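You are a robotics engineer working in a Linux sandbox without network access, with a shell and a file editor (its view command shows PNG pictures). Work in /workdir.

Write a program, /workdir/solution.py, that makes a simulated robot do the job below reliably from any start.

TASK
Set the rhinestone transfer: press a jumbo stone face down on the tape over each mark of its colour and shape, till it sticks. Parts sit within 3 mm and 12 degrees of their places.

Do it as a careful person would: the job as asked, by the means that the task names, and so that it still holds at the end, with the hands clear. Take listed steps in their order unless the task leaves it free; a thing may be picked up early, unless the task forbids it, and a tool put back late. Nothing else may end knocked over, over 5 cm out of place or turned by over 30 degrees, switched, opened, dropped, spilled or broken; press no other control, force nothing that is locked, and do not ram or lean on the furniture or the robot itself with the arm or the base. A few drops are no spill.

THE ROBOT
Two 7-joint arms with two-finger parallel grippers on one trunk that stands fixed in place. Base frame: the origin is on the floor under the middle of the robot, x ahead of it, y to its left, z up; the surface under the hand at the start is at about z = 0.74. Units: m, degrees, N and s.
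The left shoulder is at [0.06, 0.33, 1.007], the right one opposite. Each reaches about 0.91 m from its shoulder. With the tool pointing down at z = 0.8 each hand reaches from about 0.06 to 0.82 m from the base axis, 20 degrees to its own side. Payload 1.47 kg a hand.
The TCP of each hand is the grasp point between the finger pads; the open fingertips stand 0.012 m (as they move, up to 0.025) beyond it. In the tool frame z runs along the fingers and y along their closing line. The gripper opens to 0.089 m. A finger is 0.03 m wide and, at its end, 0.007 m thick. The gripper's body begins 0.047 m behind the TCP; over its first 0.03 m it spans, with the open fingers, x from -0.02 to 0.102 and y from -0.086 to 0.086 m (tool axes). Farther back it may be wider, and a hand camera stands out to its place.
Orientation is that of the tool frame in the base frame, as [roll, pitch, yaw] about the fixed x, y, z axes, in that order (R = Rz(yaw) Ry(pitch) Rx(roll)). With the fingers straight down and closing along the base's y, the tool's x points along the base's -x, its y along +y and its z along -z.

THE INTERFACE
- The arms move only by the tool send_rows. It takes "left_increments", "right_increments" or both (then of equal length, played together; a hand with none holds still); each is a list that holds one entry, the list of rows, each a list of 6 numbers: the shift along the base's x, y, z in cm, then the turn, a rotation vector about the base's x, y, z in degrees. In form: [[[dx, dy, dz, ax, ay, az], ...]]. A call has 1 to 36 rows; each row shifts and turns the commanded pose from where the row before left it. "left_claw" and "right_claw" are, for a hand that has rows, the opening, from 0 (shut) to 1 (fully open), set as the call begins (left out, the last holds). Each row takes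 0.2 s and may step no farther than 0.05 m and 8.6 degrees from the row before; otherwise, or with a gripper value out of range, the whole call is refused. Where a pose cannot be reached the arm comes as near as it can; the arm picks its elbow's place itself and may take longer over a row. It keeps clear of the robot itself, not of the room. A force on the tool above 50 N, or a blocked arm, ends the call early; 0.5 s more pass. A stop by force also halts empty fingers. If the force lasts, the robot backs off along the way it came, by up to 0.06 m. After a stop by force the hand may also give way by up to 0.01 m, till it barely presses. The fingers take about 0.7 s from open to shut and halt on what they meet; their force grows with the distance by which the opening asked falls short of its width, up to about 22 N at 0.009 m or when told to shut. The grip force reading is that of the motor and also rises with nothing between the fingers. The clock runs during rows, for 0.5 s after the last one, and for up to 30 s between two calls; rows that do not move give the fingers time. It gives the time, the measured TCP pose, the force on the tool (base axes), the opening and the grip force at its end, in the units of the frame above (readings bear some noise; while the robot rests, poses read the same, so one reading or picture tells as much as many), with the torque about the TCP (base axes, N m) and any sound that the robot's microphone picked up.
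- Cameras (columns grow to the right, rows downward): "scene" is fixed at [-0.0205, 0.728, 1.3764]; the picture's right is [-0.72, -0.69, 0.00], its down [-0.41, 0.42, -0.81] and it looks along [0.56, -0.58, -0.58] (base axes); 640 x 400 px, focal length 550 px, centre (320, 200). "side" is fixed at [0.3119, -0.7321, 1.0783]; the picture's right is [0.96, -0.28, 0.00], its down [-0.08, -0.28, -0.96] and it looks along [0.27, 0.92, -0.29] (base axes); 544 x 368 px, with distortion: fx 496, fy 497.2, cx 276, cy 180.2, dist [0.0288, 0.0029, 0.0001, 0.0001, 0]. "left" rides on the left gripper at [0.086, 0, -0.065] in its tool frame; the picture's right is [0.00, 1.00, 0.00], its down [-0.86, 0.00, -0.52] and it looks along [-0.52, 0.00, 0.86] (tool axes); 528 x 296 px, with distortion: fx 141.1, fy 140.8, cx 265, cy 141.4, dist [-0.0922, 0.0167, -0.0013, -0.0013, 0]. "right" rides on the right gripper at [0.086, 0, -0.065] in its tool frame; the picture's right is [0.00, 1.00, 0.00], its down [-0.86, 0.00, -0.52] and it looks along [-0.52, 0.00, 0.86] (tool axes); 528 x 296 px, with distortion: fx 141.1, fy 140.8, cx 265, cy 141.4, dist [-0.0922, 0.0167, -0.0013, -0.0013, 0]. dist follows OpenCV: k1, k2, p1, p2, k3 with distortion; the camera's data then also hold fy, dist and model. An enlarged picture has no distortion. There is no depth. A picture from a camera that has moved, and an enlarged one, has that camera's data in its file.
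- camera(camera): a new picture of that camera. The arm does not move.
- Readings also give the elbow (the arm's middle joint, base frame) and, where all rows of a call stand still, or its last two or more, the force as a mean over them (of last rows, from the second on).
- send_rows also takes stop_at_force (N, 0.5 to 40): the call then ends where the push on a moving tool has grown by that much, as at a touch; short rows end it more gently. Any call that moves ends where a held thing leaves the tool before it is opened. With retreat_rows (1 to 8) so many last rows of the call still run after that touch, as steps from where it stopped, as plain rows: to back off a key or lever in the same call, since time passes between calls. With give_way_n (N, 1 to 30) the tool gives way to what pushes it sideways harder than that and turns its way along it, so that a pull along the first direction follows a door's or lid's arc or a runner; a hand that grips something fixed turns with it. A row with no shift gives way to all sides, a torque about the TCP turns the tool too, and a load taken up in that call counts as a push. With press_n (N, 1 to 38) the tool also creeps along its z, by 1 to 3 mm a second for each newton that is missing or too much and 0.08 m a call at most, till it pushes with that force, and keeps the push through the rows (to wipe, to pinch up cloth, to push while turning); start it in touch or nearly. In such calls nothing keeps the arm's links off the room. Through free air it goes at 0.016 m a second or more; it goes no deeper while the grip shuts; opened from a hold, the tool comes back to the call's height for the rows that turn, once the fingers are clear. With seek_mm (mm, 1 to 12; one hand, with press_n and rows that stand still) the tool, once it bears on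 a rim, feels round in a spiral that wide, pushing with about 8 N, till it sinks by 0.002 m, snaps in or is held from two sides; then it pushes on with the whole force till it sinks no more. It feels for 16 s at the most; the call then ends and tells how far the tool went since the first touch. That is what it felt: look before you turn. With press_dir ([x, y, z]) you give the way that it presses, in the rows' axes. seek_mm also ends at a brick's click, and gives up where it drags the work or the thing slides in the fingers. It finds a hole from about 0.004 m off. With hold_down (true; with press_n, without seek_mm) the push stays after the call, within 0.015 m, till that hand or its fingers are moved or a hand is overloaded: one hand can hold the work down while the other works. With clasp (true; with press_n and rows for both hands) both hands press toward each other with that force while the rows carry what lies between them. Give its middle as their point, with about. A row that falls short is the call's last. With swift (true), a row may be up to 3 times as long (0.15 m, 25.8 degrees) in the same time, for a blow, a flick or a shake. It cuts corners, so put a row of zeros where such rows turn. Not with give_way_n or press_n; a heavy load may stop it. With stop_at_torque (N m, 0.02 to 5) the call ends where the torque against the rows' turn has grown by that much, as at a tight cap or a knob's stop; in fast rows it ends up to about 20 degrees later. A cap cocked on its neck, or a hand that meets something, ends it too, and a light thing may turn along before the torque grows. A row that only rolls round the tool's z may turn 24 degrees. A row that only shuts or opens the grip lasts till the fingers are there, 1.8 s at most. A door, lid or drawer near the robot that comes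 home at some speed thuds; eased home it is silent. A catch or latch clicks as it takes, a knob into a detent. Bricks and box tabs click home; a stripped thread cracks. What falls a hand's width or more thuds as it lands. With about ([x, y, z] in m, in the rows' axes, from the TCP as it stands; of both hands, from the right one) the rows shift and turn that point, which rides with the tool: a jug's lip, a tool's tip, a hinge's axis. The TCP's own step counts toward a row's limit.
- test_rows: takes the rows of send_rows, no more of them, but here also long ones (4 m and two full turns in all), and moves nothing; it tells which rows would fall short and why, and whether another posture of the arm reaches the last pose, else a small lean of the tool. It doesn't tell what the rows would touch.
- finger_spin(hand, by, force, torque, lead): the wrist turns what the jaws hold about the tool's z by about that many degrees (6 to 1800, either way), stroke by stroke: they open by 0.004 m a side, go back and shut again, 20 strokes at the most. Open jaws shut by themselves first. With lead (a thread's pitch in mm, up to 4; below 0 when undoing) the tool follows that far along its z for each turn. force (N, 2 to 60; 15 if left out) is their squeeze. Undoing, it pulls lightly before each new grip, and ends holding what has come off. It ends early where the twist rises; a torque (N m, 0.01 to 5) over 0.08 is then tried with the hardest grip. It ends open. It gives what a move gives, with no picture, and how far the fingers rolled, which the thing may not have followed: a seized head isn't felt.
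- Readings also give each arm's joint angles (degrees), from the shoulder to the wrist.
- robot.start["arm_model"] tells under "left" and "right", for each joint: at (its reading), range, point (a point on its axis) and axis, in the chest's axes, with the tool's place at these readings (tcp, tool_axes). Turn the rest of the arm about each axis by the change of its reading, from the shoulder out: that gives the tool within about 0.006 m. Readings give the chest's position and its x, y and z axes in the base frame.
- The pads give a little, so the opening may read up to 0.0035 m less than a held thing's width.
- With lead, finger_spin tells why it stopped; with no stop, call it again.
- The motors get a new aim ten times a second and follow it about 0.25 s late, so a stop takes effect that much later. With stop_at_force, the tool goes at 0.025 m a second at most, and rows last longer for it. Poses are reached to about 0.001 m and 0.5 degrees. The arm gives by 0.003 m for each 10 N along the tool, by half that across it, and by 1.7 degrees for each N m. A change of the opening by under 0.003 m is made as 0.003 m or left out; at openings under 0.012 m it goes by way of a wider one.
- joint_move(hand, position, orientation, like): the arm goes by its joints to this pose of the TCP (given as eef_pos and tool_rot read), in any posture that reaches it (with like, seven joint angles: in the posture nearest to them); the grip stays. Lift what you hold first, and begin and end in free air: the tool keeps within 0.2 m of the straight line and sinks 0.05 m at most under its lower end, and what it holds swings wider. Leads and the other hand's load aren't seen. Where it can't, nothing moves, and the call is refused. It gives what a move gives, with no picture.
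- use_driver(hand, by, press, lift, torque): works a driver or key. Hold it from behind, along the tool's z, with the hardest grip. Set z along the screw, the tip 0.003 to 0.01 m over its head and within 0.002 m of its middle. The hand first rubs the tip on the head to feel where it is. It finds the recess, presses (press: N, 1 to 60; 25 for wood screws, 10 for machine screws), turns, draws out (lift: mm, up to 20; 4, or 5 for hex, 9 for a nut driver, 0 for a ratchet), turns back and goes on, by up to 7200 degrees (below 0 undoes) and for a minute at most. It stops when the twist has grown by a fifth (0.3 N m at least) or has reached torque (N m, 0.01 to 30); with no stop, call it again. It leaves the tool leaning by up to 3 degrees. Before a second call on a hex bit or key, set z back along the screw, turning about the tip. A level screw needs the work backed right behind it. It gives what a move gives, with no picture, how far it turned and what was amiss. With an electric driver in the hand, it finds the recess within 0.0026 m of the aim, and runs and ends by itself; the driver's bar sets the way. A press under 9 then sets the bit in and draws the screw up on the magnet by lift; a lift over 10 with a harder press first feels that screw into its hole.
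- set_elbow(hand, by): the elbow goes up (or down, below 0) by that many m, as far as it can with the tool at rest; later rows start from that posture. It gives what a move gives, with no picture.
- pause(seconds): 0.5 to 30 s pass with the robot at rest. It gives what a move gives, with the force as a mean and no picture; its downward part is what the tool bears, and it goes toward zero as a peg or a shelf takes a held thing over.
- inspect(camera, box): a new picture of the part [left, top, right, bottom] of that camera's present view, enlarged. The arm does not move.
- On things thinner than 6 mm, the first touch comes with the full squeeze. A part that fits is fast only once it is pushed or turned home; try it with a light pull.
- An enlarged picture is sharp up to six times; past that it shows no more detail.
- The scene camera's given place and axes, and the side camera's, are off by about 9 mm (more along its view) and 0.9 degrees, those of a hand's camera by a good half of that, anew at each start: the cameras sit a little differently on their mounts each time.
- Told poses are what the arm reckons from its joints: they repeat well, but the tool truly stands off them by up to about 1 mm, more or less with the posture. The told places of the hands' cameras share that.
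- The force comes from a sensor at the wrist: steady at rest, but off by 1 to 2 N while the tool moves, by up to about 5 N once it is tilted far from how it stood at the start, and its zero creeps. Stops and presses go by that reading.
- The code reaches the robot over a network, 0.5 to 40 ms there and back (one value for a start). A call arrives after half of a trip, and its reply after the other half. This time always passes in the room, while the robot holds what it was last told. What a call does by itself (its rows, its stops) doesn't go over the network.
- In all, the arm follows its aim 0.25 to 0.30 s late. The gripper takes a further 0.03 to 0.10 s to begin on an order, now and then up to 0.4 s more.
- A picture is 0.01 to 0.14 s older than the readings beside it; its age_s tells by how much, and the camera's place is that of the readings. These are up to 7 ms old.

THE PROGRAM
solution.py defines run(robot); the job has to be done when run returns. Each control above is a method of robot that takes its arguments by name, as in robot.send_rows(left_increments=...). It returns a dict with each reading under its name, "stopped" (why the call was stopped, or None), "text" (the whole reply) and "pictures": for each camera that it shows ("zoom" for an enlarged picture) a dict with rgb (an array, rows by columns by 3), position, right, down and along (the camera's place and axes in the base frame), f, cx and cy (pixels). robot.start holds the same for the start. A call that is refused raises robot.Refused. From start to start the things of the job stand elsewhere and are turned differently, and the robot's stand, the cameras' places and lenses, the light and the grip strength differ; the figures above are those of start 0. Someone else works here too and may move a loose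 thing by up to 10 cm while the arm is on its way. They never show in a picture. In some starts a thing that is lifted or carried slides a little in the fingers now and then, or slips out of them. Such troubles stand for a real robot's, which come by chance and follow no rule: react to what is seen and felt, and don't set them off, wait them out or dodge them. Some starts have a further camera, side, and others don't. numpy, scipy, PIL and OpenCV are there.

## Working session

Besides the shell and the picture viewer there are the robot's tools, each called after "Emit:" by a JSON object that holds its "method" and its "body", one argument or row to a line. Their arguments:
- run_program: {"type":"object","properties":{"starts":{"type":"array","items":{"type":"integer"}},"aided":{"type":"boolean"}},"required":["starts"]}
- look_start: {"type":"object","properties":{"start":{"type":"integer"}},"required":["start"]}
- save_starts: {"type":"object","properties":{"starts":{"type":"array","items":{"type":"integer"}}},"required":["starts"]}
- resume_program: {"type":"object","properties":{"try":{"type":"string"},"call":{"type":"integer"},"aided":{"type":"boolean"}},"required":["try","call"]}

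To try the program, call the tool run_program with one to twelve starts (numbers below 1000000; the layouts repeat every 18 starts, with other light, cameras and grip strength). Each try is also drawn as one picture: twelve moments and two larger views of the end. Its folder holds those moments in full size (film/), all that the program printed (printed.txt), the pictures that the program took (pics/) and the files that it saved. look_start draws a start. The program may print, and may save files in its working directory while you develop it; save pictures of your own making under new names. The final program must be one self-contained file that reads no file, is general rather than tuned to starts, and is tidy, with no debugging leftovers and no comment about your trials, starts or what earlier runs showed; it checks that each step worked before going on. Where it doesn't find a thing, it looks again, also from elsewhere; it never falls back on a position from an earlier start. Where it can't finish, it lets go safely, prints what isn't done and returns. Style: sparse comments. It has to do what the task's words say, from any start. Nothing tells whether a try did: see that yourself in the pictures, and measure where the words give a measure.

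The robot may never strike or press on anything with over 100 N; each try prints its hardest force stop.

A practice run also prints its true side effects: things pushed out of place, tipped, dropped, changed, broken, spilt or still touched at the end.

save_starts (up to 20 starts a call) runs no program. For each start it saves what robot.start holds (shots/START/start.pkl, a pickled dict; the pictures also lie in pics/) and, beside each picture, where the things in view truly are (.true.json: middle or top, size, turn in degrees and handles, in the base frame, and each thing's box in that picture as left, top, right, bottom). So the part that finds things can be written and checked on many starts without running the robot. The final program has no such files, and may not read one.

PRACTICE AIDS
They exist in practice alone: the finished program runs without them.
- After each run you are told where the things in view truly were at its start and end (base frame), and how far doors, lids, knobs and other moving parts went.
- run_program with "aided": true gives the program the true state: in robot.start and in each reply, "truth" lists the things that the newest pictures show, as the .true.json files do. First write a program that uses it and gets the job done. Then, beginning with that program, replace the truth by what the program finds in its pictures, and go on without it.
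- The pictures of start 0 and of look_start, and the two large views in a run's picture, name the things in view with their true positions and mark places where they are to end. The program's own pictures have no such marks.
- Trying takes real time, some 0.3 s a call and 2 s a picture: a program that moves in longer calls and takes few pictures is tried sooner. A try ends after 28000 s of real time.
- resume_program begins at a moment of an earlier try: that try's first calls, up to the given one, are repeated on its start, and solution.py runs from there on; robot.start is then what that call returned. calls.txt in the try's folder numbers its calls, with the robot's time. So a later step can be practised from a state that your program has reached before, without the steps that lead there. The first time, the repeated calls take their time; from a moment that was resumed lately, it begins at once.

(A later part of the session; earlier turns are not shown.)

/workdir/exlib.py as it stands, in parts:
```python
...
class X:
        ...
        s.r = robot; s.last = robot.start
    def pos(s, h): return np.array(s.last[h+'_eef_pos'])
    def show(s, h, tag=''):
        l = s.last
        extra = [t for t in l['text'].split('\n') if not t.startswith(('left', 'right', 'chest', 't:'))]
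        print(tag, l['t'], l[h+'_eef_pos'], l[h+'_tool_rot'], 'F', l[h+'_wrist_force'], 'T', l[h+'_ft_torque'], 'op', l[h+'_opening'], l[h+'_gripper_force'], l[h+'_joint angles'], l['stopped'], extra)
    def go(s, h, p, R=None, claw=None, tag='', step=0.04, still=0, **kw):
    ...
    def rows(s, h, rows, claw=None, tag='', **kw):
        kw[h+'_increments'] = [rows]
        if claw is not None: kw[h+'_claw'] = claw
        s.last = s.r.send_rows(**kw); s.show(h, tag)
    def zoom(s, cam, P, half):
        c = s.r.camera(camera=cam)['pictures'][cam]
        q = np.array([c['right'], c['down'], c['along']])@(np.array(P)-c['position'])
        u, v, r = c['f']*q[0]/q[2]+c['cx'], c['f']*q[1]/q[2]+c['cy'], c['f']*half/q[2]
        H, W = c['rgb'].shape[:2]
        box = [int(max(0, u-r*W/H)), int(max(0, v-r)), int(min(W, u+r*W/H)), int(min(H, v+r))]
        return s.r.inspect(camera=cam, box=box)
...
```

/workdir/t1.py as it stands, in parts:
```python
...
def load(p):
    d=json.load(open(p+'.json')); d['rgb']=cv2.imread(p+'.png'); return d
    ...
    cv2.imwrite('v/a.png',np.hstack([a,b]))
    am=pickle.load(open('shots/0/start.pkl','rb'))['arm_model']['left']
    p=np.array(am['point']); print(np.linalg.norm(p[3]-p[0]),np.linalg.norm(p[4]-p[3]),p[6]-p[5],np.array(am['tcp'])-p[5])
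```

```bash
mkdir -p /workdir/src; cd /workdir; cat > src/a_head.py <<'E'
"""Sets the rhinestone transfer: a stone of the right colour and shape on every mark of the sheet."""
import itertools
from dataclasses import dataclass, field, replace

import cv2
import numpy as np
from scipy import ndimage, optimize
from scipy.spatial.transform import Rotation

# Sizes of the parts and of the gripper (m).
TABLE_Z = 0.74
BOARD_SIZE, BOARD_THICK = np.array([0.24, 0.20]), 0.012
SHEET_SIZE = np.array([0.23, 0.19])
STONE_R, STONE_H, MARK_R = 0.010, 0.009, 0.0115
TIP, FINGER_HALF, FINGER_THICK, FULL_OPENING = 0.025, 0.015, 0.007, 0.0887
HANDS = ("left", "right")
DOWN = Rotation.from_euler("y", 180, degrees=True)


class Trouble(Exception):
    """A step did not work out."""


def unit(degrees):
    a = np.radians(degrees)
    return np.stack([np.cos(a), np.sin(a)], -1)


def turn(points, degrees):
    c, s = unit(degrees)
    return np.asarray(points) @ np.array([[c, s], [-s, c]])


def bearing(v):
    return np.degrees(np.arctan2(v[1], v[0]))


def wrap(degrees):
    return (degrees + 180) % 360 - 180


def at(xy, z):
    xy = np.asarray(xy, float)
    return np.concatenate([xy, np.broadcast_to(z, xy.shape[:-1])[..., None]], -1)


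def norm(v):
    return np.linalg.norm(v, axis=-1)

E
cat > src/b_view.py <<'E'

# ---------------------------------------------------------------- pictures

class View:
    """A hand camera's picture; `fix` (turn, shift in camera axes) corrects the camera's told place."""

    def __init__(self, picture, tool, opening, fix):
        self.picture, self.tool, self.opening = picture, tool, opening
        self.image = np.log(picture["rgb"].astype(np.float32) + 12)
        self.mount(fix)

    def mount(self, fix):
        p = self.picture
        told = Rotation.from_matrix(np.array([p["right"], p["down"], p["along"]]).T)
        self.axes = (told * Rotation.from_rotvec(fix[:3])).as_matrix()
        self.eye = p["position"] + told.apply(fix[3:])

    def pixels(self, points):
        p = self.picture
        q = (points - self.eye) @ self.axes
        depth = np.maximum(q[..., 2], 1e-3)
        x, y = np.clip(q[..., 0] / depth, -9, 9), np.clip(q[..., 1] / depth, -9, 9)
        if "dist" in p:
            k1, k2, p1, p2, k3 = p["dist"]
            r2 = x * x + y * y
            s = 1 + r2 * (k1 + r2 * (k2 + r2 * k3))
            x, y = x * s + 2 * p1 * x * y + p2 * (r2 + 2 * x * x), y * s + p1 * (r2 + 2 * y * y) + 2 * p2 * x * y
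        return np.stack([p["f"] * x + p["cx"], p.get("fy", p["f"]) * y + p["cy"]], -1)

    def onto(self, ray, z):
        """Where rays, given in camera axes, meet the level z."""
        d = ray @ self.axes.T
        return self.eye[:2] + d[..., :2] * ((z - self.eye[2]) / d[..., 2:])

    def hidden(self, points):
        """True where the camera's own gripper may cover a point."""
        origin, axes = self.tool
        eye, d = (self.eye - origin) @ axes, (points - self.eye) @ axes
        hit = eye + d * ((eye[0] - 0.021) / np.maximum(-d[..., :1], 1e-6))
        half = self.opening / 2 + np.interp(hit[..., 2], [-0.035, -0.01, 0.025], [0.075, 0.024, 0.013])
        return (hit[..., 2] < -0.035) | ((hit[..., 2] < TIP + 0.002) & (np.abs(hit[..., 1]) < half))

    def sample(self, points):
        """Log colours at an array of points, and which of them lie in the picture."""
        uv = self.pixels(points).astype(np.float32) - 0.5
        rows, columns = self.image.shape[:2]
        inside = (uv[..., 0] > 0) & (uv[..., 0] < columns - 1) & (uv[..., 1] > 0) & (uv[..., 1] < rows - 1)
        return cv2.remap(self.image, uv[..., 0], uv[..., 1], cv2.INTER_LINEAR, None, cv2.BORDER_REPLICATE), inside

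    def plan(self, grid, z):
        """The picture as seen from straight above on the level z, and where it is valid."""
        points = at(grid.xy, z)
        colours, inside = self.sample(points)
        return colours, inside & ~self.hidden(points)


class Grid:
    """A level raster; rows run along its x, columns along its y."""

    def __init__(self, centre, half, step, yaw=0.0):
        self.centre, self.step, self.yaw = np.array(centre, float), step, yaw
        self.middle = np.round(np.broadcast_to(half, 2) / step).astype(int)
        self.xy = self.place(np.moveaxis(np.indices(2 * self.middle + 1), 0, -1))

    def place(self, index):
        return self.centre + turn((np.asarray(index) - self.middle) * self.step, self.yaw)

    def read(self, layer, xy):
        index = turn(xy - self.centre, -self.yaw) / self.step + self.middle
        values = ndimage.map_coordinates(layer, index.reshape(-1, 2).T, order=1, mode="nearest")
        return values.reshape(index.shape[:-1])


def peak(score):
    return np.unravel_index(np.argmax(score), score.shape)


def chroma(colours):
    """Red and blue against green."""
    return colours[..., ::2] - colours[..., 1:2]

E
cat > src/c_board.py <<'E'

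# ---------------------------------------------------------------- the board

def spot_board(views, z):
    """Rough place and yaw (up to a half turn) of the light sheet in its dark frame, or None."""
    best = (0.3, None, None)
    grid = Grid((0.55, 0), (0.4, 0.55), 0.002)
    local = Grid((0, 0), 0.16, 0.002)
    for view in views:
        colours, valid = view.plan(grid, z)
        grey = colours.max(-1)
        light = colours.min(-1)
        level = np.median(grey[valid]) if valid.any() else 0
        dark = np.clip(level - grey - 0.2, 0, 0.6) * valid / 0.6
        pale = np.clip(light - level + 0.5, 0, 0.3) * valid / 0.3
        for yaw in range(0, 180, 3):
            depth = (np.abs(turn(local.xy, -yaw)) - SHEET_SIZE / 2).max(-1)
            frame, margin = (depth > 0) & (depth < 0.006), (depth < -0.004) & (depth > -0.012)
            score = np.minimum(*(cv2.filter2D(layer.astype(np.float32), -1, band / band.sum(), None, (-1, -1), 0, 0)
                                 for layer, band in ((dark, frame), (pale, margin))))
            if score.max() > best[0]:
                best = (score.max(), grid.place(peak(score)), yaw)
    return None if best[1] is None else np.array([*best[1], best[2]])


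def sheet_outline(size):
    """Points along the sheet's edges in its own axes, and their outward normals."""
    along = np.linspace(-0.46, 0.46, 24)[:, None]
    normals = np.round(unit(np.array([0, 90, 180, 270])))
    points = [(n / 2 + along * n[::-1]) * size for n in normals]
    return np.concatenate(points), np.repeat(normals, len(along), 0)


def trace_sheet(view, pose, size, z, reach):
    """Rays to the sheet's edge found within `reach` of where it should be, their normals, the share found."""
    points, normals = sheet_outline(size)
    offsets = np.arange(-reach - 0.003, reach + 0.003, 0.0002)
    line = at(pose[:2] + turn(points[:, None] + normals[:, None] * offsets[:, None], pose[2]), z)
    colours, inside = view.sample(line)
    usable = (inside & ~view.hidden(line)).all(1)
    grey = np.exp(colours).mean(-1)
    fall = -ndimage.gaussian_filter1d(grey, 3, axis=1, order=1)
    inner, outer = grey[:, :-25], grey[:, 25:]
    contrast = np.pad(inner / outer, ((0, 0), (12, 13)))
    k = np.argmax(fall * (contrast > 1.7), 1)
    each = np.arange(len(k))
    found = usable & (contrast[each, k] > 1.7)
    rays = (line[each, k] - view.eye) @ view.axes
    return rays[found], normals[found], found.sum() / max(usable.sum(), 12)


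def edge_errors(view, rays, normals, pose, size, z):
    local = turn(view.onto(rays, z) - pose[:2], -pose[2])
    return (local * normals).sum(1) - np.abs(normals) @ size / 2


def fit_sheet(view, pose, size, z, reach):
    """The sheet's pose refined on one picture; None if its edges are not there."""
    start = np.array(pose, float)
    for span in (reach, 0.003):
        rays, normals, share = trace_sheet(view, pose, size, z, span)
        if share < 0.5:
            return None
        pose = optimize.least_squares(
            lambda p: np.r_[edge_errors(view, rays, normals, p, size, z), (p - start) * [0.05, 0.05, 2e-4]] * 1e3,
            pose, loss="soft_l1", f_scale=0.5, x_scale=[1e-3, 1e-3, 0.5]).x
    close = np.abs(edge_errors(view, rays, normals, pose, size, z)) < 0.002
    return pose if close.mean() * share > 0.5 else None

E
cat > src/m_arm.py <<'E'

# ---------------------------------------------------------------- the arms

@dataclass
class Pose:
    """`tip` lies between the fingertips. At yaw 0 the camera is on the robot's side; `lean` tips the fingers."""
    tip: np.ndarray
    yaw: float
    lean: np.ndarray = field(default_factory=lambda: np.zeros(2))

    @property
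    def rotation(self):
        lean = Rotation.from_rotvec([self.lean[1], -self.lean[0], 0], degrees=True)
        return lean * Rotation.from_euler("z", self.yaw, degrees=True) * DOWN

    @property
    def tcp(self):
        return self.tip - self.rotation.apply([0, 0, TIP])

    def shifted(self, dx=0.0, dy=0.0, dz=0.0):
        return replace(self, tip=self.tip + [dx, dy, dz])

    def toward(self, other, t):
        return Pose(self.tip + t * (other.tip - self.tip), self.yaw + t * (other.yaw - self.yaw),
                    self.lean + t * (other.lean - self.lean))


class Arm:
    def __init__(self, robot, hand):
        self.robot, self.hand = robot, hand
        self.side = 1 if hand == "left" else -1
        self.reading = robot.start
        model = robot.start["arm_model"][hand]
        joints = np.array(model["point"])
        self.shoulder = joints[0] + robot.start["chest position"]
        self.span = norm(joints[3] - joints[0]) + norm(joints[4] - joints[3]) - 0.014
        self.wrist_back = (model["tcp"] - joints[5]) @ np.array(model["tool_axes"])[2] + TIP
        self.wrist_aside = np.sqrt(norm(model["tcp"] - joints[5]) ** 2 - (self.wrist_back - TIP) ** 2)
        self.fix = np.zeros(6)
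        self.aim = Pose(np.zeros(3), 0.0)
        self.aim = self.pose
        self.aim.yaw = self.unwound(self.aim.yaw, self.aim.tip, around=160)

    @property
    def tool(self):
        axes = Rotation.from_euler("xyz", self.reading[self.hand + "_tool_rot"], degrees=True).as_matrix()
        return np.array(self.reading[self.hand + "_eef_pos"]), axes

    @property
    def pose(self):
        origin, axes = self.tool
        z = axes[:, 2]
        lean = unit(bearing(z)) * np.degrees(np.arctan2(norm(z[:2]), -z[2]))
        forward = -(Pose(origin, 0, -lean).rotation * DOWN.inv()).apply(axes[:, 0])
        return Pose(origin + TIP * z, self.aim.yaw + wrap(bearing(forward) - self.aim.yaw), lean)

    @property
    def opening(self):
        return self.reading[self.hand + "_opening"]

    @property
    def force(self):
        return np.array(self.reading[self.hand + "_wrist_force"])

    def outward(self, xy):
        return bearing(xy[:2] - self.shoulder[:2])

    def unwound(self, yaw, xy, around=180):
        """The yaw, give or take full turns, that lies within the wrist's range there."""
        middle = self.outward(xy) + self.side * around
        return middle + wrap(yaw - middle)

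    def slack(self, yaw, xy):
        """Degrees from the ends of the wrist's range."""
        return abs(wrap(yaw - self.outward(xy)))

    def reaches(self, pose):
        z = pose.rotation.apply([0, 0, 1])
        v = pose.tip - self.wrist_back * z - self.shoulder
        return np.hypot(v @ z, norm(np.cross(v, z)) - self.wrist_aside) <= self.span

    def posed(self, tip, yaw, toward=None):
        """A pose that leans no more than the reach asks for."""
        way = unit(self.outward(tip) if toward is None else toward)
        for lean in range(41):
            pose = Pose(np.array(tip, float), self.unwound(yaw, tip), way * lean)
            if self.reaches(pose):
                break
        return pose

    def plain(self, tip):
        return self.posed(tip, self.outward(tip) + self.side * 30)

    def send(self, rows, opening=None, **options):
        options[self.hand + "_increments"] = [np.asarray(rows, float).tolist()]
        if opening is not None:
            options[self.hand + "_claw"] = min(1.0, opening / FULL_OPENING)
        self.reading = self.robot.send_rows(**options)
        return self.reading["stopped"]

    def rows(self, poses, step):
        rows, before = [], self.aim
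        for pose in poses:
            shift = norm(pose.tcp - before.tcp)
            swing = abs(pose.yaw - before.yaw) + norm(pose.lean - before.lean)
            count = int(max(shift / step, swing / 8)) + 1
            path = [before.toward(pose, k / count) for k in range(count + 1)]
            rows += [np.r_[(b.tcp - a.tcp) * 100, (b.rotation * a.rotation.inv()).as_rotvec(degrees=True)]
                     for a, b in zip(path, path[1:])]
            before = pose
        return rows

    def move(self, *poses, opening=None, step=0.035):
        rows = self.rows(poses, step) + [np.zeros(6)]
        for k in range(0, len(rows), 36):
            if self.send(rows[k:k + 36], opening):
                self.aim = self.pose
                raise Trouble(f"the {self.hand} arm was stopped: {self.reading['stopped']}")
        goal, pose = poses[-1], self.pose
        self.aim = goal.toward(pose, 0.2)
        if norm(pose.tip - goal.tip) > 0.004 or abs(pose.yaw - goal.yaw) > 3:
            self.aim = pose
            raise Trouble(f"the {self.hand} arm did not get to {goal.tip.round(3)}")

    def feel(self, depth, force, step=0.0008):
        """Sinks by up to `depth`; tells whether it touched something."""
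        count = min(36, int(np.ceil(depth / step)))
        touched = self.send([[0, 0, -depth / count * 100, 0, 0, 0]] * count, stop_at_force=force)
        self.aim = self.aim.shifted(dz=self.pose.tip[2] - self.aim.tip[2] if touched else -depth)
        return bool(touched)

    def set_fingers(self, opening):
        self.send([np.zeros(6)] * 3, opening)

    def frame(self, picture):
        return View(picture, self.tool, self.opening, self.fix)

    def look(self, points=None):
        """The camera's whole picture, or an enlarged one of the part that shows these points."""
        if points is None:
            return self.frame(self.robot.camera(camera=self.hand)["pictures"][self.hand])
        lens = self.robot.start["pictures"][self.hand]
        origin, axes = self.tool
        start_origin = np.array(self.robot.start[self.hand + "_eef_pos"])
        start_axes = Rotation.from_euler("xyz", self.robot.start[self.hand + "_tool_rot"], degrees=True).as_matrix()
        as_at_start = start_origin + (points - origin) @ axes @ start_axes.T
        uv = self.frame(lens).pixels(as_at_start).reshape(-1, 2)
        limit = np.array(lens["rgb"].shape[1::-1])
        low = np.clip(uv.min(0), 0, limit - 30)
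        high = np.clip(uv.max(0), low + 30, limit)
        reply = self.robot.inspect(camera=self.hand, box=[int(v) for v in (*low, *high)])
        return self.frame(reply["pictures"]["zoom"])

E
cat > off.py <<'E'
import glob,json,pickle,cv2,numpy as np,time
def lib():
    g={'__name__':'lib'}
    import sys,types
    m=types.ModuleType('lib'); sys.modules['lib']=m
    exec(compile(''.join(open(f).read() for f in sorted(glob.glob('/workdir/src/[a-y]_*.py'))),'lib','exec'),m.__dict__)
    return m
def show(col): return np.clip(np.exp(col)-12,0,255).astype(np.uint8)[::-1,::-1,::-1].copy()
E
cat > t2.py <<'E'
from off import *
L=lib()
class R: pass
for s in range(18):
    r=R(); r.start=pickle.load(open(f'shots/{s}/start.pkl','rb'))
    t=json.load(open(f'shots/{s}/pics/000_scene.true.json'))['things'][0]
    out=[]
    for h in L.HANDS:
        a=L.Arm(r,h); v=a.frame(r.start['pictures'][h])
        t0=time.time(); p=L.spot_board([v],0.752)
        out.append((None if p is None else (p-[*t['centre'][:2],t['yaw']%180]).round(3),round(time.time()-t0,1)))
    print(s,out,a.aim,a.span,a.wrist_back,a.wrist_aside)
E
python3 t2.py | cut -c1-250
```

```text
0 [(array([-0.021, -0.415,  3.   ]), 0.8), (array([-0.005, -0.013,  0.   ]), 0.7)] Pose(tip=array([ 0.4319, -0.166 ,  0.9725]), yaw=np.float64(0.0), lean=array([-1.12837291e-30,  7.01670930e-15])) 0.6347894392619011 0.27180682 0.07595494454930239
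1 [(array([-0.001,  0.007,  0.   ]), 0.7), (array([-0.003, -0.007,  0.   ]), 0.8)] Pose(tip=array([ 0.4053, -0.2235,  1.0407]), yaw=np.float64(0.0), lean=array([-1.12837291e-30,  7.01670930e-15])) 0.6349152281661239 0.27174024999999996 0.075937006985
2 [(array([-0.243,  0.459,  0.   ]), 0.8), (array([-0.001,  0.007,  0.   ]), 0.7)] Pose(tip=array([ 0.4368, -0.1548,  0.9846]), yaw=np.float64(-0.0999999999999659), lean=array([-1.22464618e-17, -7.01669861e-15])) 0.6347731688188614 0.27181295 0.07599
3 [(array([ -0.207,   0.453, -90.   ]), 0.7), (array([-0.007,  0.001,  0.   ]), 0.7)] Pose(tip=array([ 0.43845637, -0.14574363,  1.00670008]), yaw=np.float64(8.726650690960014e-05), lean=array([-0.0999999 , -0.10000005])) 0.6347054704455886 0.2717924
4 [(array([0.003, 0.005, 0.   ]), 0.8), (array([-0.009,  0.003,  0.   ]), 0.8)] Pose(tip=array([ 0.54934363, -0.3507    ,  0.99890004]), yaw=np.float64(0.0), lean=array([1.00000000e-01, 7.02895933e-15])) 0.6348695977701073 0.27184413 0.07597180716912
5 [(array([ -0.171,   0.435, -90.   ]), 0.8), (array([-0.003,  0.001,  0.   ]), 0.8)] Pose(tip=array([ 0.442 , -0.2172,  1.0321]), yaw=np.float64(-0.09999999999999432), lean=array([-1.22464618e-17, -7.01669861e-15])) 0.6348470230590496 0.27179824 0.0
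6 [(array([-0.009,  0.007,  0.   ]), 0.8), (array([-0.015, -0.393,  3.   ]), 0.8)] Pose(tip=array([ 0.45205637, -0.1008    ,  0.98790004]), yaw=np.float64(0.0), lean=array([-1.00000000e-01,  6.98444706e-15])) 0.6348368539708715 0.27180362 0.076016860
7 [(array([-0.003, -0.004, -1.   ]), 0.8), (array([-0.005, -0.01 , -1.   ]), 0.8)] Pose(tip=array([ 0.4176, -0.2003,  1.0224]), yaw=np.float64(-0.10000000000002274), lean=array([1.22464618e-17, 7.01669861e-15])) 0.6347844877015374 0.27184921 0.076053
8 [(array([-0.005,  0.009,  0.   ]), 0.8), (array([-0.003, -0.003,  0.   ]), 0.8)] Pose(tip=array([ 0.4406, -0.1415,  0.9803]), yaw=np.float64(0.0), lean=array([4.29649529e-31, 7.01670930e-15])) 0.6348129439369798 0.27182004 0.0760285989243416
9 [(array([ 0.003, -0.002,  0.   ]), 0.8), (array([-0.005, -0.002,  0.   ]), 0.8)] Pose(tip=array([ 0.4427, -0.1357,  1.0111]), yaw=np.float64(2.842170943040401e-14), lean=array([ 4.29649529e-31, -7.01670930e-15])) 0.6348777876560799 0.27179349 0.076
10 [(array([ 0.001, -0.001,  0.   ]), 0.8), (array([0.001, 0.005, 0.   ]), 0.8)] Pose(tip=array([ 0.4969, -0.173 ,  0.9553]), yaw=np.float64(-0.09999999999999432), lean=array([1.22464618e-17, 7.01669861e-15])) 0.6347918073706904 0.2717709 0.076005676
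11 [(array([-2.e-03, -1.e-03, -2.e+00]), 0.8), (array([ 0.006, -0.007,  1.   ]), 0.8)] Pose(tip=array([ 0.49095637, -0.10319992,  1.02500004]), yaw=np.float64(-0.09999999999999432), lean=array([-0.09999985,  0.00017453])) 0.6347869614727802 0.2718397
12 [(array([0.005, 0.001, 0.   ]), 0.8), (array([-0.003, -0.007,  0.   ]), 0.8)] Pose(tip=array([ 0.4371, -0.2485,  0.9728]), yaw=np.float64(-0.10000000000002274), lean=array([1.22464618e-17, 7.01669861e-15])) 0.6348135215244547 0.27181272 0.07604525
13 [(array([ -0.305,   0.373, -90.   ]), 0.8), (array([-0.333, -0.337, -3.   ]), 0.8)] Pose(tip=array([ 0.42414363, -0.18464363,  1.02230008]), yaw=np.float64(-8.726650693802185e-05), lean=array([ 0.0999999 , -0.10000005])) 0.6347972121906014 0.27182
14 [(array([0.001, 0.005, 0.   ]), 0.8), (array([-0.001, -0.003,  0.   ]), 0.8)] Pose(tip=array([ 0.4196, -0.1949,  0.9868]), yaw=np.float64(2.842170943040401e-14), lean=array([ 4.29649529e-31, -7.01670930e-15])) 0.6348830382919763 0.27179064 0.07598
15 [(array([ -0.165,   0.425, -90.   ]), 0.8), (array([-0.005, -0.007,  0.   ]), 0.8)] Pose(tip=array([ 0.4466    , -0.12085637,  0.99350004]), yaw=np.float64(-2.842170943040401e-14), lean=array([6.123234e-18, 1.000000e-01])) 0.6348436053139348 0.271
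16 [(array([ -0.259,   0.373, -90.   ]), 0.8), (array([-0.009, -0.001,  0.   ]), 0.8)] Pose(tip=array([ 0.4769, -0.2393,  0.9863]), yaw=np.float64(0.09999999999999432), lean=array([-1.22464618e-17,  7.01669861e-15])) 0.6348722620023377 0.271855440000
17 [(array([-0.001, -0.001,  0.   ]), 0.8), (array([-0.009, -0.397,  6.   ]), 0.8)] Pose(tip=array([ 0.45914363, -0.0592    ,  1.01620004]), yaw=np.float64(-2.842170943040401e-14), lean=array([ 1.00000000e-01, -7.02895933e-15])) 0.6348418878255916 0.
```

```bash
cd /workdir; ls; ls src runs; cat src/a_head.py src/b_view.py
```

```text
exlib.py
mont.py
off.py
pics
pr.sh
runs
shots
solution.py
src
start0
t1.py
t2.py
up.py
v
runs:
002_start0
003_start7
004_start0
005_start0
006_start0
007_start0
008_start0
009_start0
010_start0
011_start0

src:
a_head.py
b_view.py
c_board.py
m_arm.py
"""Sets the rhinestone transfer: a stone of the right colour and shape on every mark of the sheet."""
import itertools
from dataclasses import dataclass, field, replace

import cv2
import numpy as np
from scipy import ndimage, optimize
from scipy.spatial.transform import Rotation

# Sizes of the parts and of the gripper (m).
TABLE_Z = 0.74
BOARD_SIZE, BOARD_THICK = np.array([0.24, 0.20]), 0.012
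SHEET_SIZE = np.array([0.23, 0.19])
STONE_R, STONE_H, MARK_R = 0.010, 0.009, 0.0115
TIP, FINGER_HALF, FINGER_THICK, FULL_OPENING = 0.025, 0.015, 0.007, 0.0887
HANDS = ("left", "right")
DOWN = Rotation.from_euler("y", 180, degrees=True)


class Trouble(Exception):
    """A step did not work out."""


def unit(degrees):
    a = np.radians(degrees)
    return np.stack([np.cos(a), np.sin(a)], -1)


def turn(points, degrees):
    c, s = unit(degrees)
    return np.asarray(points) @ np.array([[c, s], [-s, c]])


def bearing(v):
    return np.degrees(np.arctan2(v[1], v[0]))


def wrap(degrees):
    return (degrees + 180) % 360 - 180


def at(xy, z):
    xy = np.asarray(xy, float)
    return np.concatenate([xy, np.broadcast_to(z, xy.shape[:-1])[..., None]], -1)


def norm(v):
    return np.linalg.norm(v, axis=-1)


# ---------------------------------------------------------------- pictures

class View:
    """A hand camera's picture; `fix` (turn, shift in camera axes) corrects the camera's told place."""

    def __init__(self, picture, tool, opening, fix):
        self.picture, self.tool, self.opening = picture, tool, opening
        self.image = np.log(picture["rgb"].astype(np.float32) + 12)
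        self.mount(fix)

    def mount(self, fix):
        p = self.picture
        told = Rotation.from_matrix(np.array([p["right"], p["down"], p["along"]]).T)
        self.axes = (told * Rotation.from_rotvec(fix[:3])).as_matrix()
        self.eye = p["position"] + told.apply(fix[3:])

    def pixels(self, points):
        p = self.picture
        q = (points - self.eye) @ self.axes
        depth = np.maximum(q[..., 2], 1e-3)
        x, y = np.clip(q[..., 0] / depth, -9, 9), np.clip(q[..., 1] / depth, -9, 9)
        if "dist" in p:
            k1, k2, p1, p2, k3 = p["dist"]
            r2 = x * x + y * y
            s = 1 + r2 * (k1 + r2 * (k2 + r2 * k3))
            x, y = x * s + 2 * p1 * x * y + p2 * (r2 + 2 * x * x), y * s + p1 * (r2 + 2 * y * y) + 2 * p2 * x * y
        return np.stack([p["f"] * x + p["cx"], p.get("fy", p["f"]) * y + p["cy"]], -1)

    def onto(self, ray, z):
        """Where rays, given in camera axes, meet the level z."""
        d = ray @ self.axes.T
        return self.eye[:2] + d[..., :2] * ((z - self.eye[2]) / d[..., 2:])

    def hidden(self, points):
        """True where the camera's own gripper may cover a point."""
        origin, axes = self.tool
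        eye, d = (self.eye - origin) @ axes, (points - self.eye) @ axes
        hit = eye + d * ((eye[0] - 0.021) / np.maximum(-d[..., :1], 1e-6))
        half = self.opening / 2 + np.interp(hit[..., 2], [-0.035, -0.01, 0.025], [0.075, 0.024, 0.013])
        return (hit[..., 2] < -0.035) | ((hit[..., 2] < TIP + 0.002) & (np.abs(hit[..., 1]) < half))

    def sample(self, points):
        """Log colours at an array of points, and which of them lie in the picture."""
        uv = self.pixels(points).astype(np.float32) - 0.5
        rows, columns = self.image.shape[:2]
        inside = (uv[..., 0] > 0) & (uv[..., 0] < columns - 1) & (uv[..., 1] > 0) & (uv[..., 1] < rows - 1)
        return cv2.remap(self.image, uv[..., 0], uv[..., 1], cv2.INTER_LINEAR, None, cv2.BORDER_REPLICATE), inside

    def plan(self, grid, z):
        """The picture as seen from straight above on the level z, and where it is valid."""
        points = at(grid.xy, z)
        colours, inside = self.sample(points)
        return colours, inside & ~self.hidden(points)


class Grid:
    """A level raster; rows run along its x, columns along its y."""

    def __init__(self, centre, half, step, yaw=0.0):
        self.centre, self.step, self.yaw = np.array(centre, float), step, yaw
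        self.middle = np.round(np.broadcast_to(half, 2) / step).astype(int)
        self.xy = self.place(np.moveaxis(np.indices(2 * self.middle + 1), 0, -1))

    def place(self, index):
        return self.centre + turn((np.asarray(index) - self.middle) * self.step, self.yaw)

    def read(self, layer, xy):
        index = turn(xy - self.centre, -self.yaw) / self.step + self.middle
        values = ndimage.map_coordinates(layer, index.reshape(-1, 2).T, order=1, mode="nearest")
        return values.reshape(index.shape[:-1])


def peak(score):
    return np.unravel_index(np.argmax(score), score.shape)


def chroma(colours):
    """Red and blue against green."""
    return colours[..., ::2] - colours[..., 1:2]
```

```bash
cd /workdir; cat src/c_board.py src/m_arm.py; cat off.py t2.py; cat exlib.py; cat pr.sh; cat mont.py
```

```text
# ---------------------------------------------------------------- the board

def spot_board(views, z):
    """Rough place and yaw (up to a half turn) of the light sheet in its dark frame, or None."""
    best = (0.3, None, None)
    grid = Grid((0.55, 0), (0.4, 0.55), 0.002)
    local = Grid((0, 0), 0.16, 0.002)
    for view in views:
        colours, valid = view.plan(grid, z)
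        grey = colours.max(-1)
        light = colours.min(-1)
        level = np.median(grey[valid]) if valid.any() else 0
        dark = np.clip(level - grey - 0.2, 0, 0.6) * valid / 0.6
        pale = np.clip(light - level + 0.5, 0, 0.3) * valid / 0.3
        for yaw in range(0, 180, 3):
            depth = (np.abs(turn(local.xy, -yaw)) - SHEET_SIZE / 2).max(-1)
            frame, margin = (depth > 0) & (depth < 0.006), (depth < -0.004) & (depth > -0.012)
            score = np.minimum(*(cv2.filter2D(layer.astype(np.float32), -1, band / band.sum(), None, (-1, -1), 0, 0)
                                 for layer, band in ((dark, frame), (pale, margin))))
            if score.max() > best[0]:
                best = (score.max(), grid.place(peak(score)), yaw)
    return None if best[1] is None else np.array([*best[1], best[2]])


def sheet_outline(size):
    """Points along the sheet's edges in its own axes, and their outward normals."""
    along = np.linspace(-0.46, 0.46, 24)[:, None]
    normals = np.round(unit(np.array([0, 90, 180, 270])))
    points = [(n / 2 + along * n[::-1]) * size for n in normals]
    return np.concatenate(points), np.repeat(normals, len(along), 0)


def trace_sheet(view, pose, size, z, reach):
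    """Rays to the sheet's edge found within `reach` of where it should be, their normals, the share found."""
    points, normals = sheet_outline(size)
    offsets = np.arange(-reach - 0.003, reach + 0.003, 0.0002)
    line = at(pose[:2] + turn(points[:, None] + normals[:, None] * offsets[:, None], pose[2]), z)
    colours, inside = view.sample(line)
    usable = (inside & ~view.hidden(line)).all(1)
    grey = np.exp(colours).mean(-1)
    fall = -ndimage.gaussian_filter1d(grey, 3, axis=1, order=1)
    inner, outer = grey[:, :-25], grey[:, 25:]
    contrast = np.pad(inner / outer, ((0, 0), (12, 13)))
    k = np.argmax(fall * (contrast > 1.7), 1)
    each = np.arange(len(k))
    found = usable & (contrast[each, k] > 1.7)
    rays = (line[each, k] - view.eye) @ view.axes
    return rays[found], normals[found], found.sum() / max(usable.sum(), 12)


def edge_errors(view, rays, normals, pose, size, z):
    local = turn(view.onto(rays, z) - pose[:2], -pose[2])
    return (local * normals).sum(1) - np.abs(normals) @ size / 2


def fit_sheet(view, pose, size, z, reach):
    """The sheet's pose refined on one picture; None if its edges are not there."""
    start = np.array(pose, float)
    for span in (reach, 0.003):
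        rays, normals, share = trace_sheet(view, pose, size, z, span)
        if share < 0.5:
            return None
        pose = optimize.least_squares(
            lambda p: np.r_[edge_errors(view, rays, normals, p, size, z), (p - start) * [0.05, 0.05, 2e-4]] * 1e3,
            pose, loss="soft_l1", f_scale=0.5, x_scale=[1e-3, 1e-3, 0.5]).x
    close = np.abs(edge_errors(view, rays, normals, pose, size, z)) < 0.002
    return pose if close.mean() * share > 0.5 else None


# ---------------------------------------------------------------- the arms

@dataclass
class Pose:
    """`tip` lies between the fingertips. At yaw 0 the camera is on the robot's side; `lean` tips the fingers."""
    tip: np.ndarray
    yaw: float
    lean: np.ndarray = field(default_factory=lambda: np.zeros(2))

    @property
    def rotation(self):
        lean = Rotation.from_rotvec([self.lean[1], -self.lean[0], 0], degrees=True)
        return lean * Rotation.from_euler("z", self.yaw, degrees=True) * DOWN

    @property
    def tcp(self):
        return self.tip - self.rotation.apply([0, 0, TIP])

    def shifted(self, dx=0.0, dy=0.0, dz=0.0):
        return replace(self, tip=self.tip + [dx, dy, dz])

    def toward(self, other, t):
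        return Pose(self.tip + t * (other.tip - self.tip), self.yaw + t * (other.yaw - self.yaw),
                    self.lean + t * (other.lean - self.lean))


class Arm:
    def __init__(self, robot, hand):
        self.robot, self.hand = robot, hand
        self.side = 1 if hand == "left" else -1
        self.reading = robot.start
        model = robot.start["arm_model"][hand]
        joints = np.array(model["point"])
        self.shoulder = joints[0] + robot.start["chest position"]
        self.span = norm(joints[3] - joints[0]) + norm(joints[4] - joints[3]) - 0.014
        self.wrist_back = (model["tcp"] - joints[5]) @ np.array(model["tool_axes"])[2] + TIP
        self.wrist_aside = np.sqrt(norm(model["tcp"] - joints[5]) ** 2 - (self.wrist_back - TIP) ** 2)
        self.fix = np.zeros(6)
        self.aim = Pose(np.zeros(3), 0.0)
        self.aim = self.pose
        self.aim.yaw = self.unwound(self.aim.yaw, self.aim.tip, around=160)

    @property
    def tool(self):
        axes = Rotation.from_euler("xyz", self.reading[self.hand + "_tool_rot"], degrees=True).as_matrix()
        return np.array(self.reading[self.hand + "_eef_pos"]), axes

    @property
    def pose(self):
        origin, axes = self.tool
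        z = axes[:, 2]
        lean = unit(bearing(z)) * np.degrees(np.arctan2(norm(z[:2]), -z[2]))
        forward = -(Pose(origin, 0, -lean).rotation * DOWN.inv()).apply(axes[:, 0])
        return Pose(origin + TIP * z, self.aim.yaw + wrap(bearing(forward) - self.aim.yaw), lean)

    @property
    def opening(self):
        return self.reading[self.hand + "_opening"]

    @property
    def force(self):
        return np.array(self.reading[self.hand + "_wrist_force"])

    def outward(self, xy):
        return bearing(xy[:2] - self.shoulder[:2])

    def unwound(self, yaw, xy, around=180):
        """The yaw, give or take full turns, that lies within the wrist's range there."""
        middle = self.outward(xy) + self.side * around
        return middle + wrap(yaw - middle)

    def slack(self, yaw, xy):
        """Degrees from the ends of the wrist's range."""
        return abs(wrap(yaw - self.outward(xy)))

    def reaches(self, pose):
        z = pose.rotation.apply([0, 0, 1])
        v = pose.tip - self.wrist_back * z - self.shoulder
        return np.hypot(v @ z, norm(np.cross(v, z)) - self.wrist_aside) <= self.span

    def posed(self, tip, yaw, toward=None):
        """A pose that leans no more than the reach asks for."""
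        way = unit(self.outward(tip) if toward is None else toward)
        for lean in range(41):
            pose = Pose(np.array(tip, float), self.unwound(yaw, tip), way * lean)
            if self.reaches(pose):
                break
        return pose

    def plain(self, tip):
        return self.posed(tip, self.outward(tip) + self.side * 30)

    def send(self, rows, opening=None, **options):
        options[self.hand + "_increments"] = [np.asarray(rows, float).tolist()]
        if opening is not None:
            options[self.hand + "_claw"] = min(1.0, opening / FULL_OPENING)
        self.reading = self.robot.send_rows(**options)
        return self.reading["stopped"]

    def rows(self, poses, step):
        rows, before = [], self.aim
        for pose in poses:
            shift = norm(pose.tcp - before.tcp)
            swing = abs(pose.yaw - before.yaw) + norm(pose.lean - before.lean)
            count = int(max(shift / step, swing / 8)) + 1
            path = [before.toward(pose, k / count) for k in range(count + 1)]
            rows += [np.r_[(b.tcp - a.tcp) * 100, (b.rotation * a.rotation.inv()).as_rotvec(degrees=True)]
                     for a, b in zip(path, path[1:])]
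            before = pose
        return rows

    def move(self, *poses, opening=None, step=0.035):
        rows = self.rows(poses, step) + [np.zeros(6)]
        for k in range(0, len(rows), 36):
            if self.send(rows[k:k + 36], opening):
                self.aim = self.pose
                raise Trouble(f"the {self.hand} arm was stopped: {self.reading['stopped']}")
        goal, pose = poses[-1], self.pose
        self.aim = goal.toward(pose, 0.2)
        if norm(pose.tip - goal.tip) > 0.004 or abs(pose.yaw - goal.yaw) > 3:
            self.aim = pose
            raise Trouble(f"the {self.hand} arm did not get to {goal.tip.round(3)}")

    def feel(self, depth, force, step=0.0008):
        """Sinks by up to `depth`; tells whether it touched something."""
        count = min(36, int(np.ceil(depth / step)))
        touched = self.send([[0, 0, -depth / count * 100, 0, 0, 0]] * count, stop_at_force=force)
        self.aim = self.aim.shifted(dz=self.pose.tip[2] - self.aim.tip[2] if touched else -depth)
        return bool(touched)

    def set_fingers(self, opening):
        self.send([np.zeros(6)] * 3, opening)

    def frame(self, picture):
        return View(picture, self.tool, self.opening, self.fix)

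    def look(self, points=None):
        """The camera's whole picture, or an enlarged one of the part that shows these points."""
        if points is None:
            return self.frame(self.robot.camera(camera=self.hand)["pictures"][self.hand])
        lens = self.robot.start["pictures"][self.hand]
        origin, axes = self.tool
        start_origin = np.array(self.robot.start[self.hand + "_eef_pos"])
        start_axes = Rotation.from_euler("xyz", self.robot.start[self.hand + "_tool_rot"], degrees=True).as_matrix()
        as_at_start = start_origin + (points - origin) @ axes @ start_axes.T
        uv = self.frame(lens).pixels(as_at_start).reshape(-1, 2)
        limit = np.array(lens["rgb"].shape[1::-1])
        low = np.clip(uv.min(0), 0, limit - 30)
        high = np.clip(uv.max(0), low + 30, limit)
        reply = self.robot.inspect(camera=self.hand, box=[int(v) for v in (*low, *high)])
        return self.frame(reply["pictures"]["zoom"])

import glob,json,pickle,cv2,numpy as np,time
def lib():
    g={'__name__':'lib'}
    import sys,types
    m=types.ModuleType('lib'); sys.modules['lib']=m
    exec(compile(''.join(open(f).read() for f in sorted(glob.glob('/workdir/src/[a-y]_*.py'))),'lib','exec'),m.__dict__)
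    return m
def show(col): return np.clip(np.exp(col)-12,0,255).astype(np.uint8)[::-1,::-1,::-1].copy()
from off import *
L=lib()
class R: pass
for s in range(18):
    r=R(); r.start=pickle.load(open(f'shots/{s}/start.pkl','rb'))
    t=json.load(open(f'shots/{s}/pics/000_scene.true.json'))['things'][0]
    out=[]
    for h in L.HANDS:
        a=L.Arm(r,h); v=a.frame(r.start['pictures'][h])
        t0=time.time(); p=L.spot_board([v],0.752)
        out.append((None if p is None else (p-[*t['centre'][:2],t['yaw']%180]).round(3),round(time.time()-t0,1)))
    print(s,out,a.aim,a.span,a.wrist_back,a.wrist_aside)
import numpy as np, time, pickle
from scipy.spatial.transform import Rotation as Rot
DOWN = Rot.from_euler('xyz', [180, 0, 180], degrees=True)
def ori(yaw, lean=0):
    return Rot.from_euler('z', yaw, degrees=True)*Rot.from_euler('y', -lean, degrees=True)*DOWN
class X:
    def __init__(s, robot):
        s.r = robot; s.last = robot.start
    def pos(s, h): return np.array(s.last[h+'_eef_pos'])
    def show(s, h, tag=''):
        l = s.last
        extra = [t for t in l['text'].split('\n') if not t.startswith(('left', 'right', 'chest', 't:'))]
        print(tag, l['t'], l[h+'_eef_pos'], l[h+'_tool_rot'], 'F', l[h+'_wrist_force'], 'T', l[h+'_ft_torque'], 'op', l[h+'_opening'], l[h+'_gripper_force'], l[h+'_joint angles'], l['stopped'], extra)
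    def go(s, h, p, R=None, claw=None, tag='', step=0.04, still=0, **kw):
        p0 = s.pos(h); R0 = Rot.from_euler('xyz', s.last[h+'_tool_rot'], degrees=True)
        rv = (R*R0.inv()).as_rotvec(degrees=True) if R is not None else np.zeros(3)
        d = np.array(p)-p0
        n = int(max(1, np.ceil(np.linalg.norm(d)/step), np.ceil(np.linalg.norm(rv)/8)))
        s.rows(h, [list(map(float, np.r_[d*100/n, rv/n]))]*n+[[0]*6]*still, claw, tag, **kw)
    def rows(s, h, rows, claw=None, tag='', **kw):
        kw[h+'_increments'] = [rows]
        if claw is not None: kw[h+'_claw'] = claw
        s.last = s.r.send_rows(**kw); s.show(h, tag)
    def zoom(s, cam, P, half):
        c = s.r.camera(camera=cam)['pictures'][cam]
        q = np.array([c['right'], c['down'], c['along']])@(np.array(P)-c['position'])
        u, v, r = c['f']*q[0]/q[2]+c['cx'], c['f']*q[1]/q[2]+c['cy'], c['f']*half/q[2]
        H, W = c['rgb'].shape[:2]
        box = [int(max(0, u-r*W/H)), int(max(0, v-r)), int(min(W, u+r*W/H)), int(min(H, v+r))]
        return s.r.inspect(camera=cam, box=box)
    def truth(s, P, cam='scene'):
        t = s.r.camera(camera=cam)['truth']
        print('TRUTH', [(a['name'], a['centre'], a['yaw'], a['tilt'], a['foot_top_z'], [k for k in a if k not in ('name','centre','yaw','tilt','foot_top_z','size','box')]) for a in t if np.linalg.norm(np.array(a['centre'][:2])-P[:2]) < 0.06])
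cut -c1-${2:-230} runs/$1*/printed.txt | sed "s/('pattern board', //; s/jumbo blue stone/b/; s/stopped in row.*/STOP/"
import sys,cv2,numpy as np,os
def mont(files,out,cols=2,s=1.0,label=True):
    ims=[]
    for f in files:
        im=cv2.imread(f) if isinstance(f,str) else f
        im=cv2.resize(im,None,fx=s,fy=s,interpolation=cv2.INTER_CUBIC)
        if label and isinstance(f,str): cv2.putText(im,os.path.basename(f)[:-4],(3,14),0,0.5,(0,0,255),1)
        ims.append(im)
    h=max(i.shape[0] for i in ims); w=max(i.shape[1] for i in ims)
    rows=(len(ims)+cols-1)//cols
    M=np.zeros((rows*h,cols*w,3),np.uint8)
    for k,i in enumerate(ims): M[k//cols*h:k//cols*h+i.shape[0],k%cols*w:k%cols*w+i.shape[1]]=i
    cv2.imwrite(out,M)
if __name__=='__main__':
    mont(sys.argv[4:],sys.argv[1],int(sys.argv[2]),float(sys.argv[3]))
```

View /workdir/start0/pics/000_scene.png

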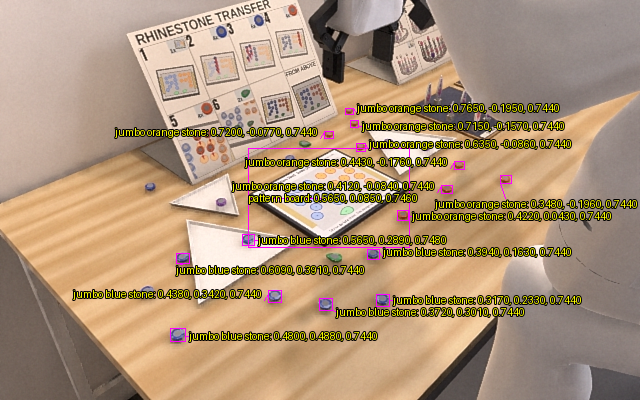

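```bash
cd /workdir; python3 mont.py v/a.png 3 0.8 $(for s in 0 1 2 3 4 5 6 7 8; do echo shots/$s/pics/000_scene.png; done); python3 mont.py v/b.png 3 0.8 $(for s in 9 10 11 12 13 14 15 16 17; do echo shots/$s/pics/000_scene.png; done); ls v | head -50; ls runs/011_start0 runs/002_start0/pics
```

```text
a.png
b.png
m0.png
m1.png
m2.png
runs/002_start0/pics:
000_left.json
000_left.png
000_right.json
000_right.png
000_scene.json
000_scene.png
000_side.json
000_side.png
001_zoom.json
001_zoom.png
002_zoom.json
002_zoom.png
003_zoom.json
003_zoom.png
005_left.json
005_left.png
006_zoom.json
006_zoom.png
008_left.json
008_left.png
009_zoom.json
009_zoom.png
010_zoom.json
010_zoom.png
013_left.json
013_left.png
014_zoom.json
014_zoom.png
015_zoom.json
015_zoom.png
018_left.json
018_left.png
019_zoom.json
019_zoom.png

runs/011_start0:
calls.txt
film
film.png
pics
printed.txt
solution.py
```

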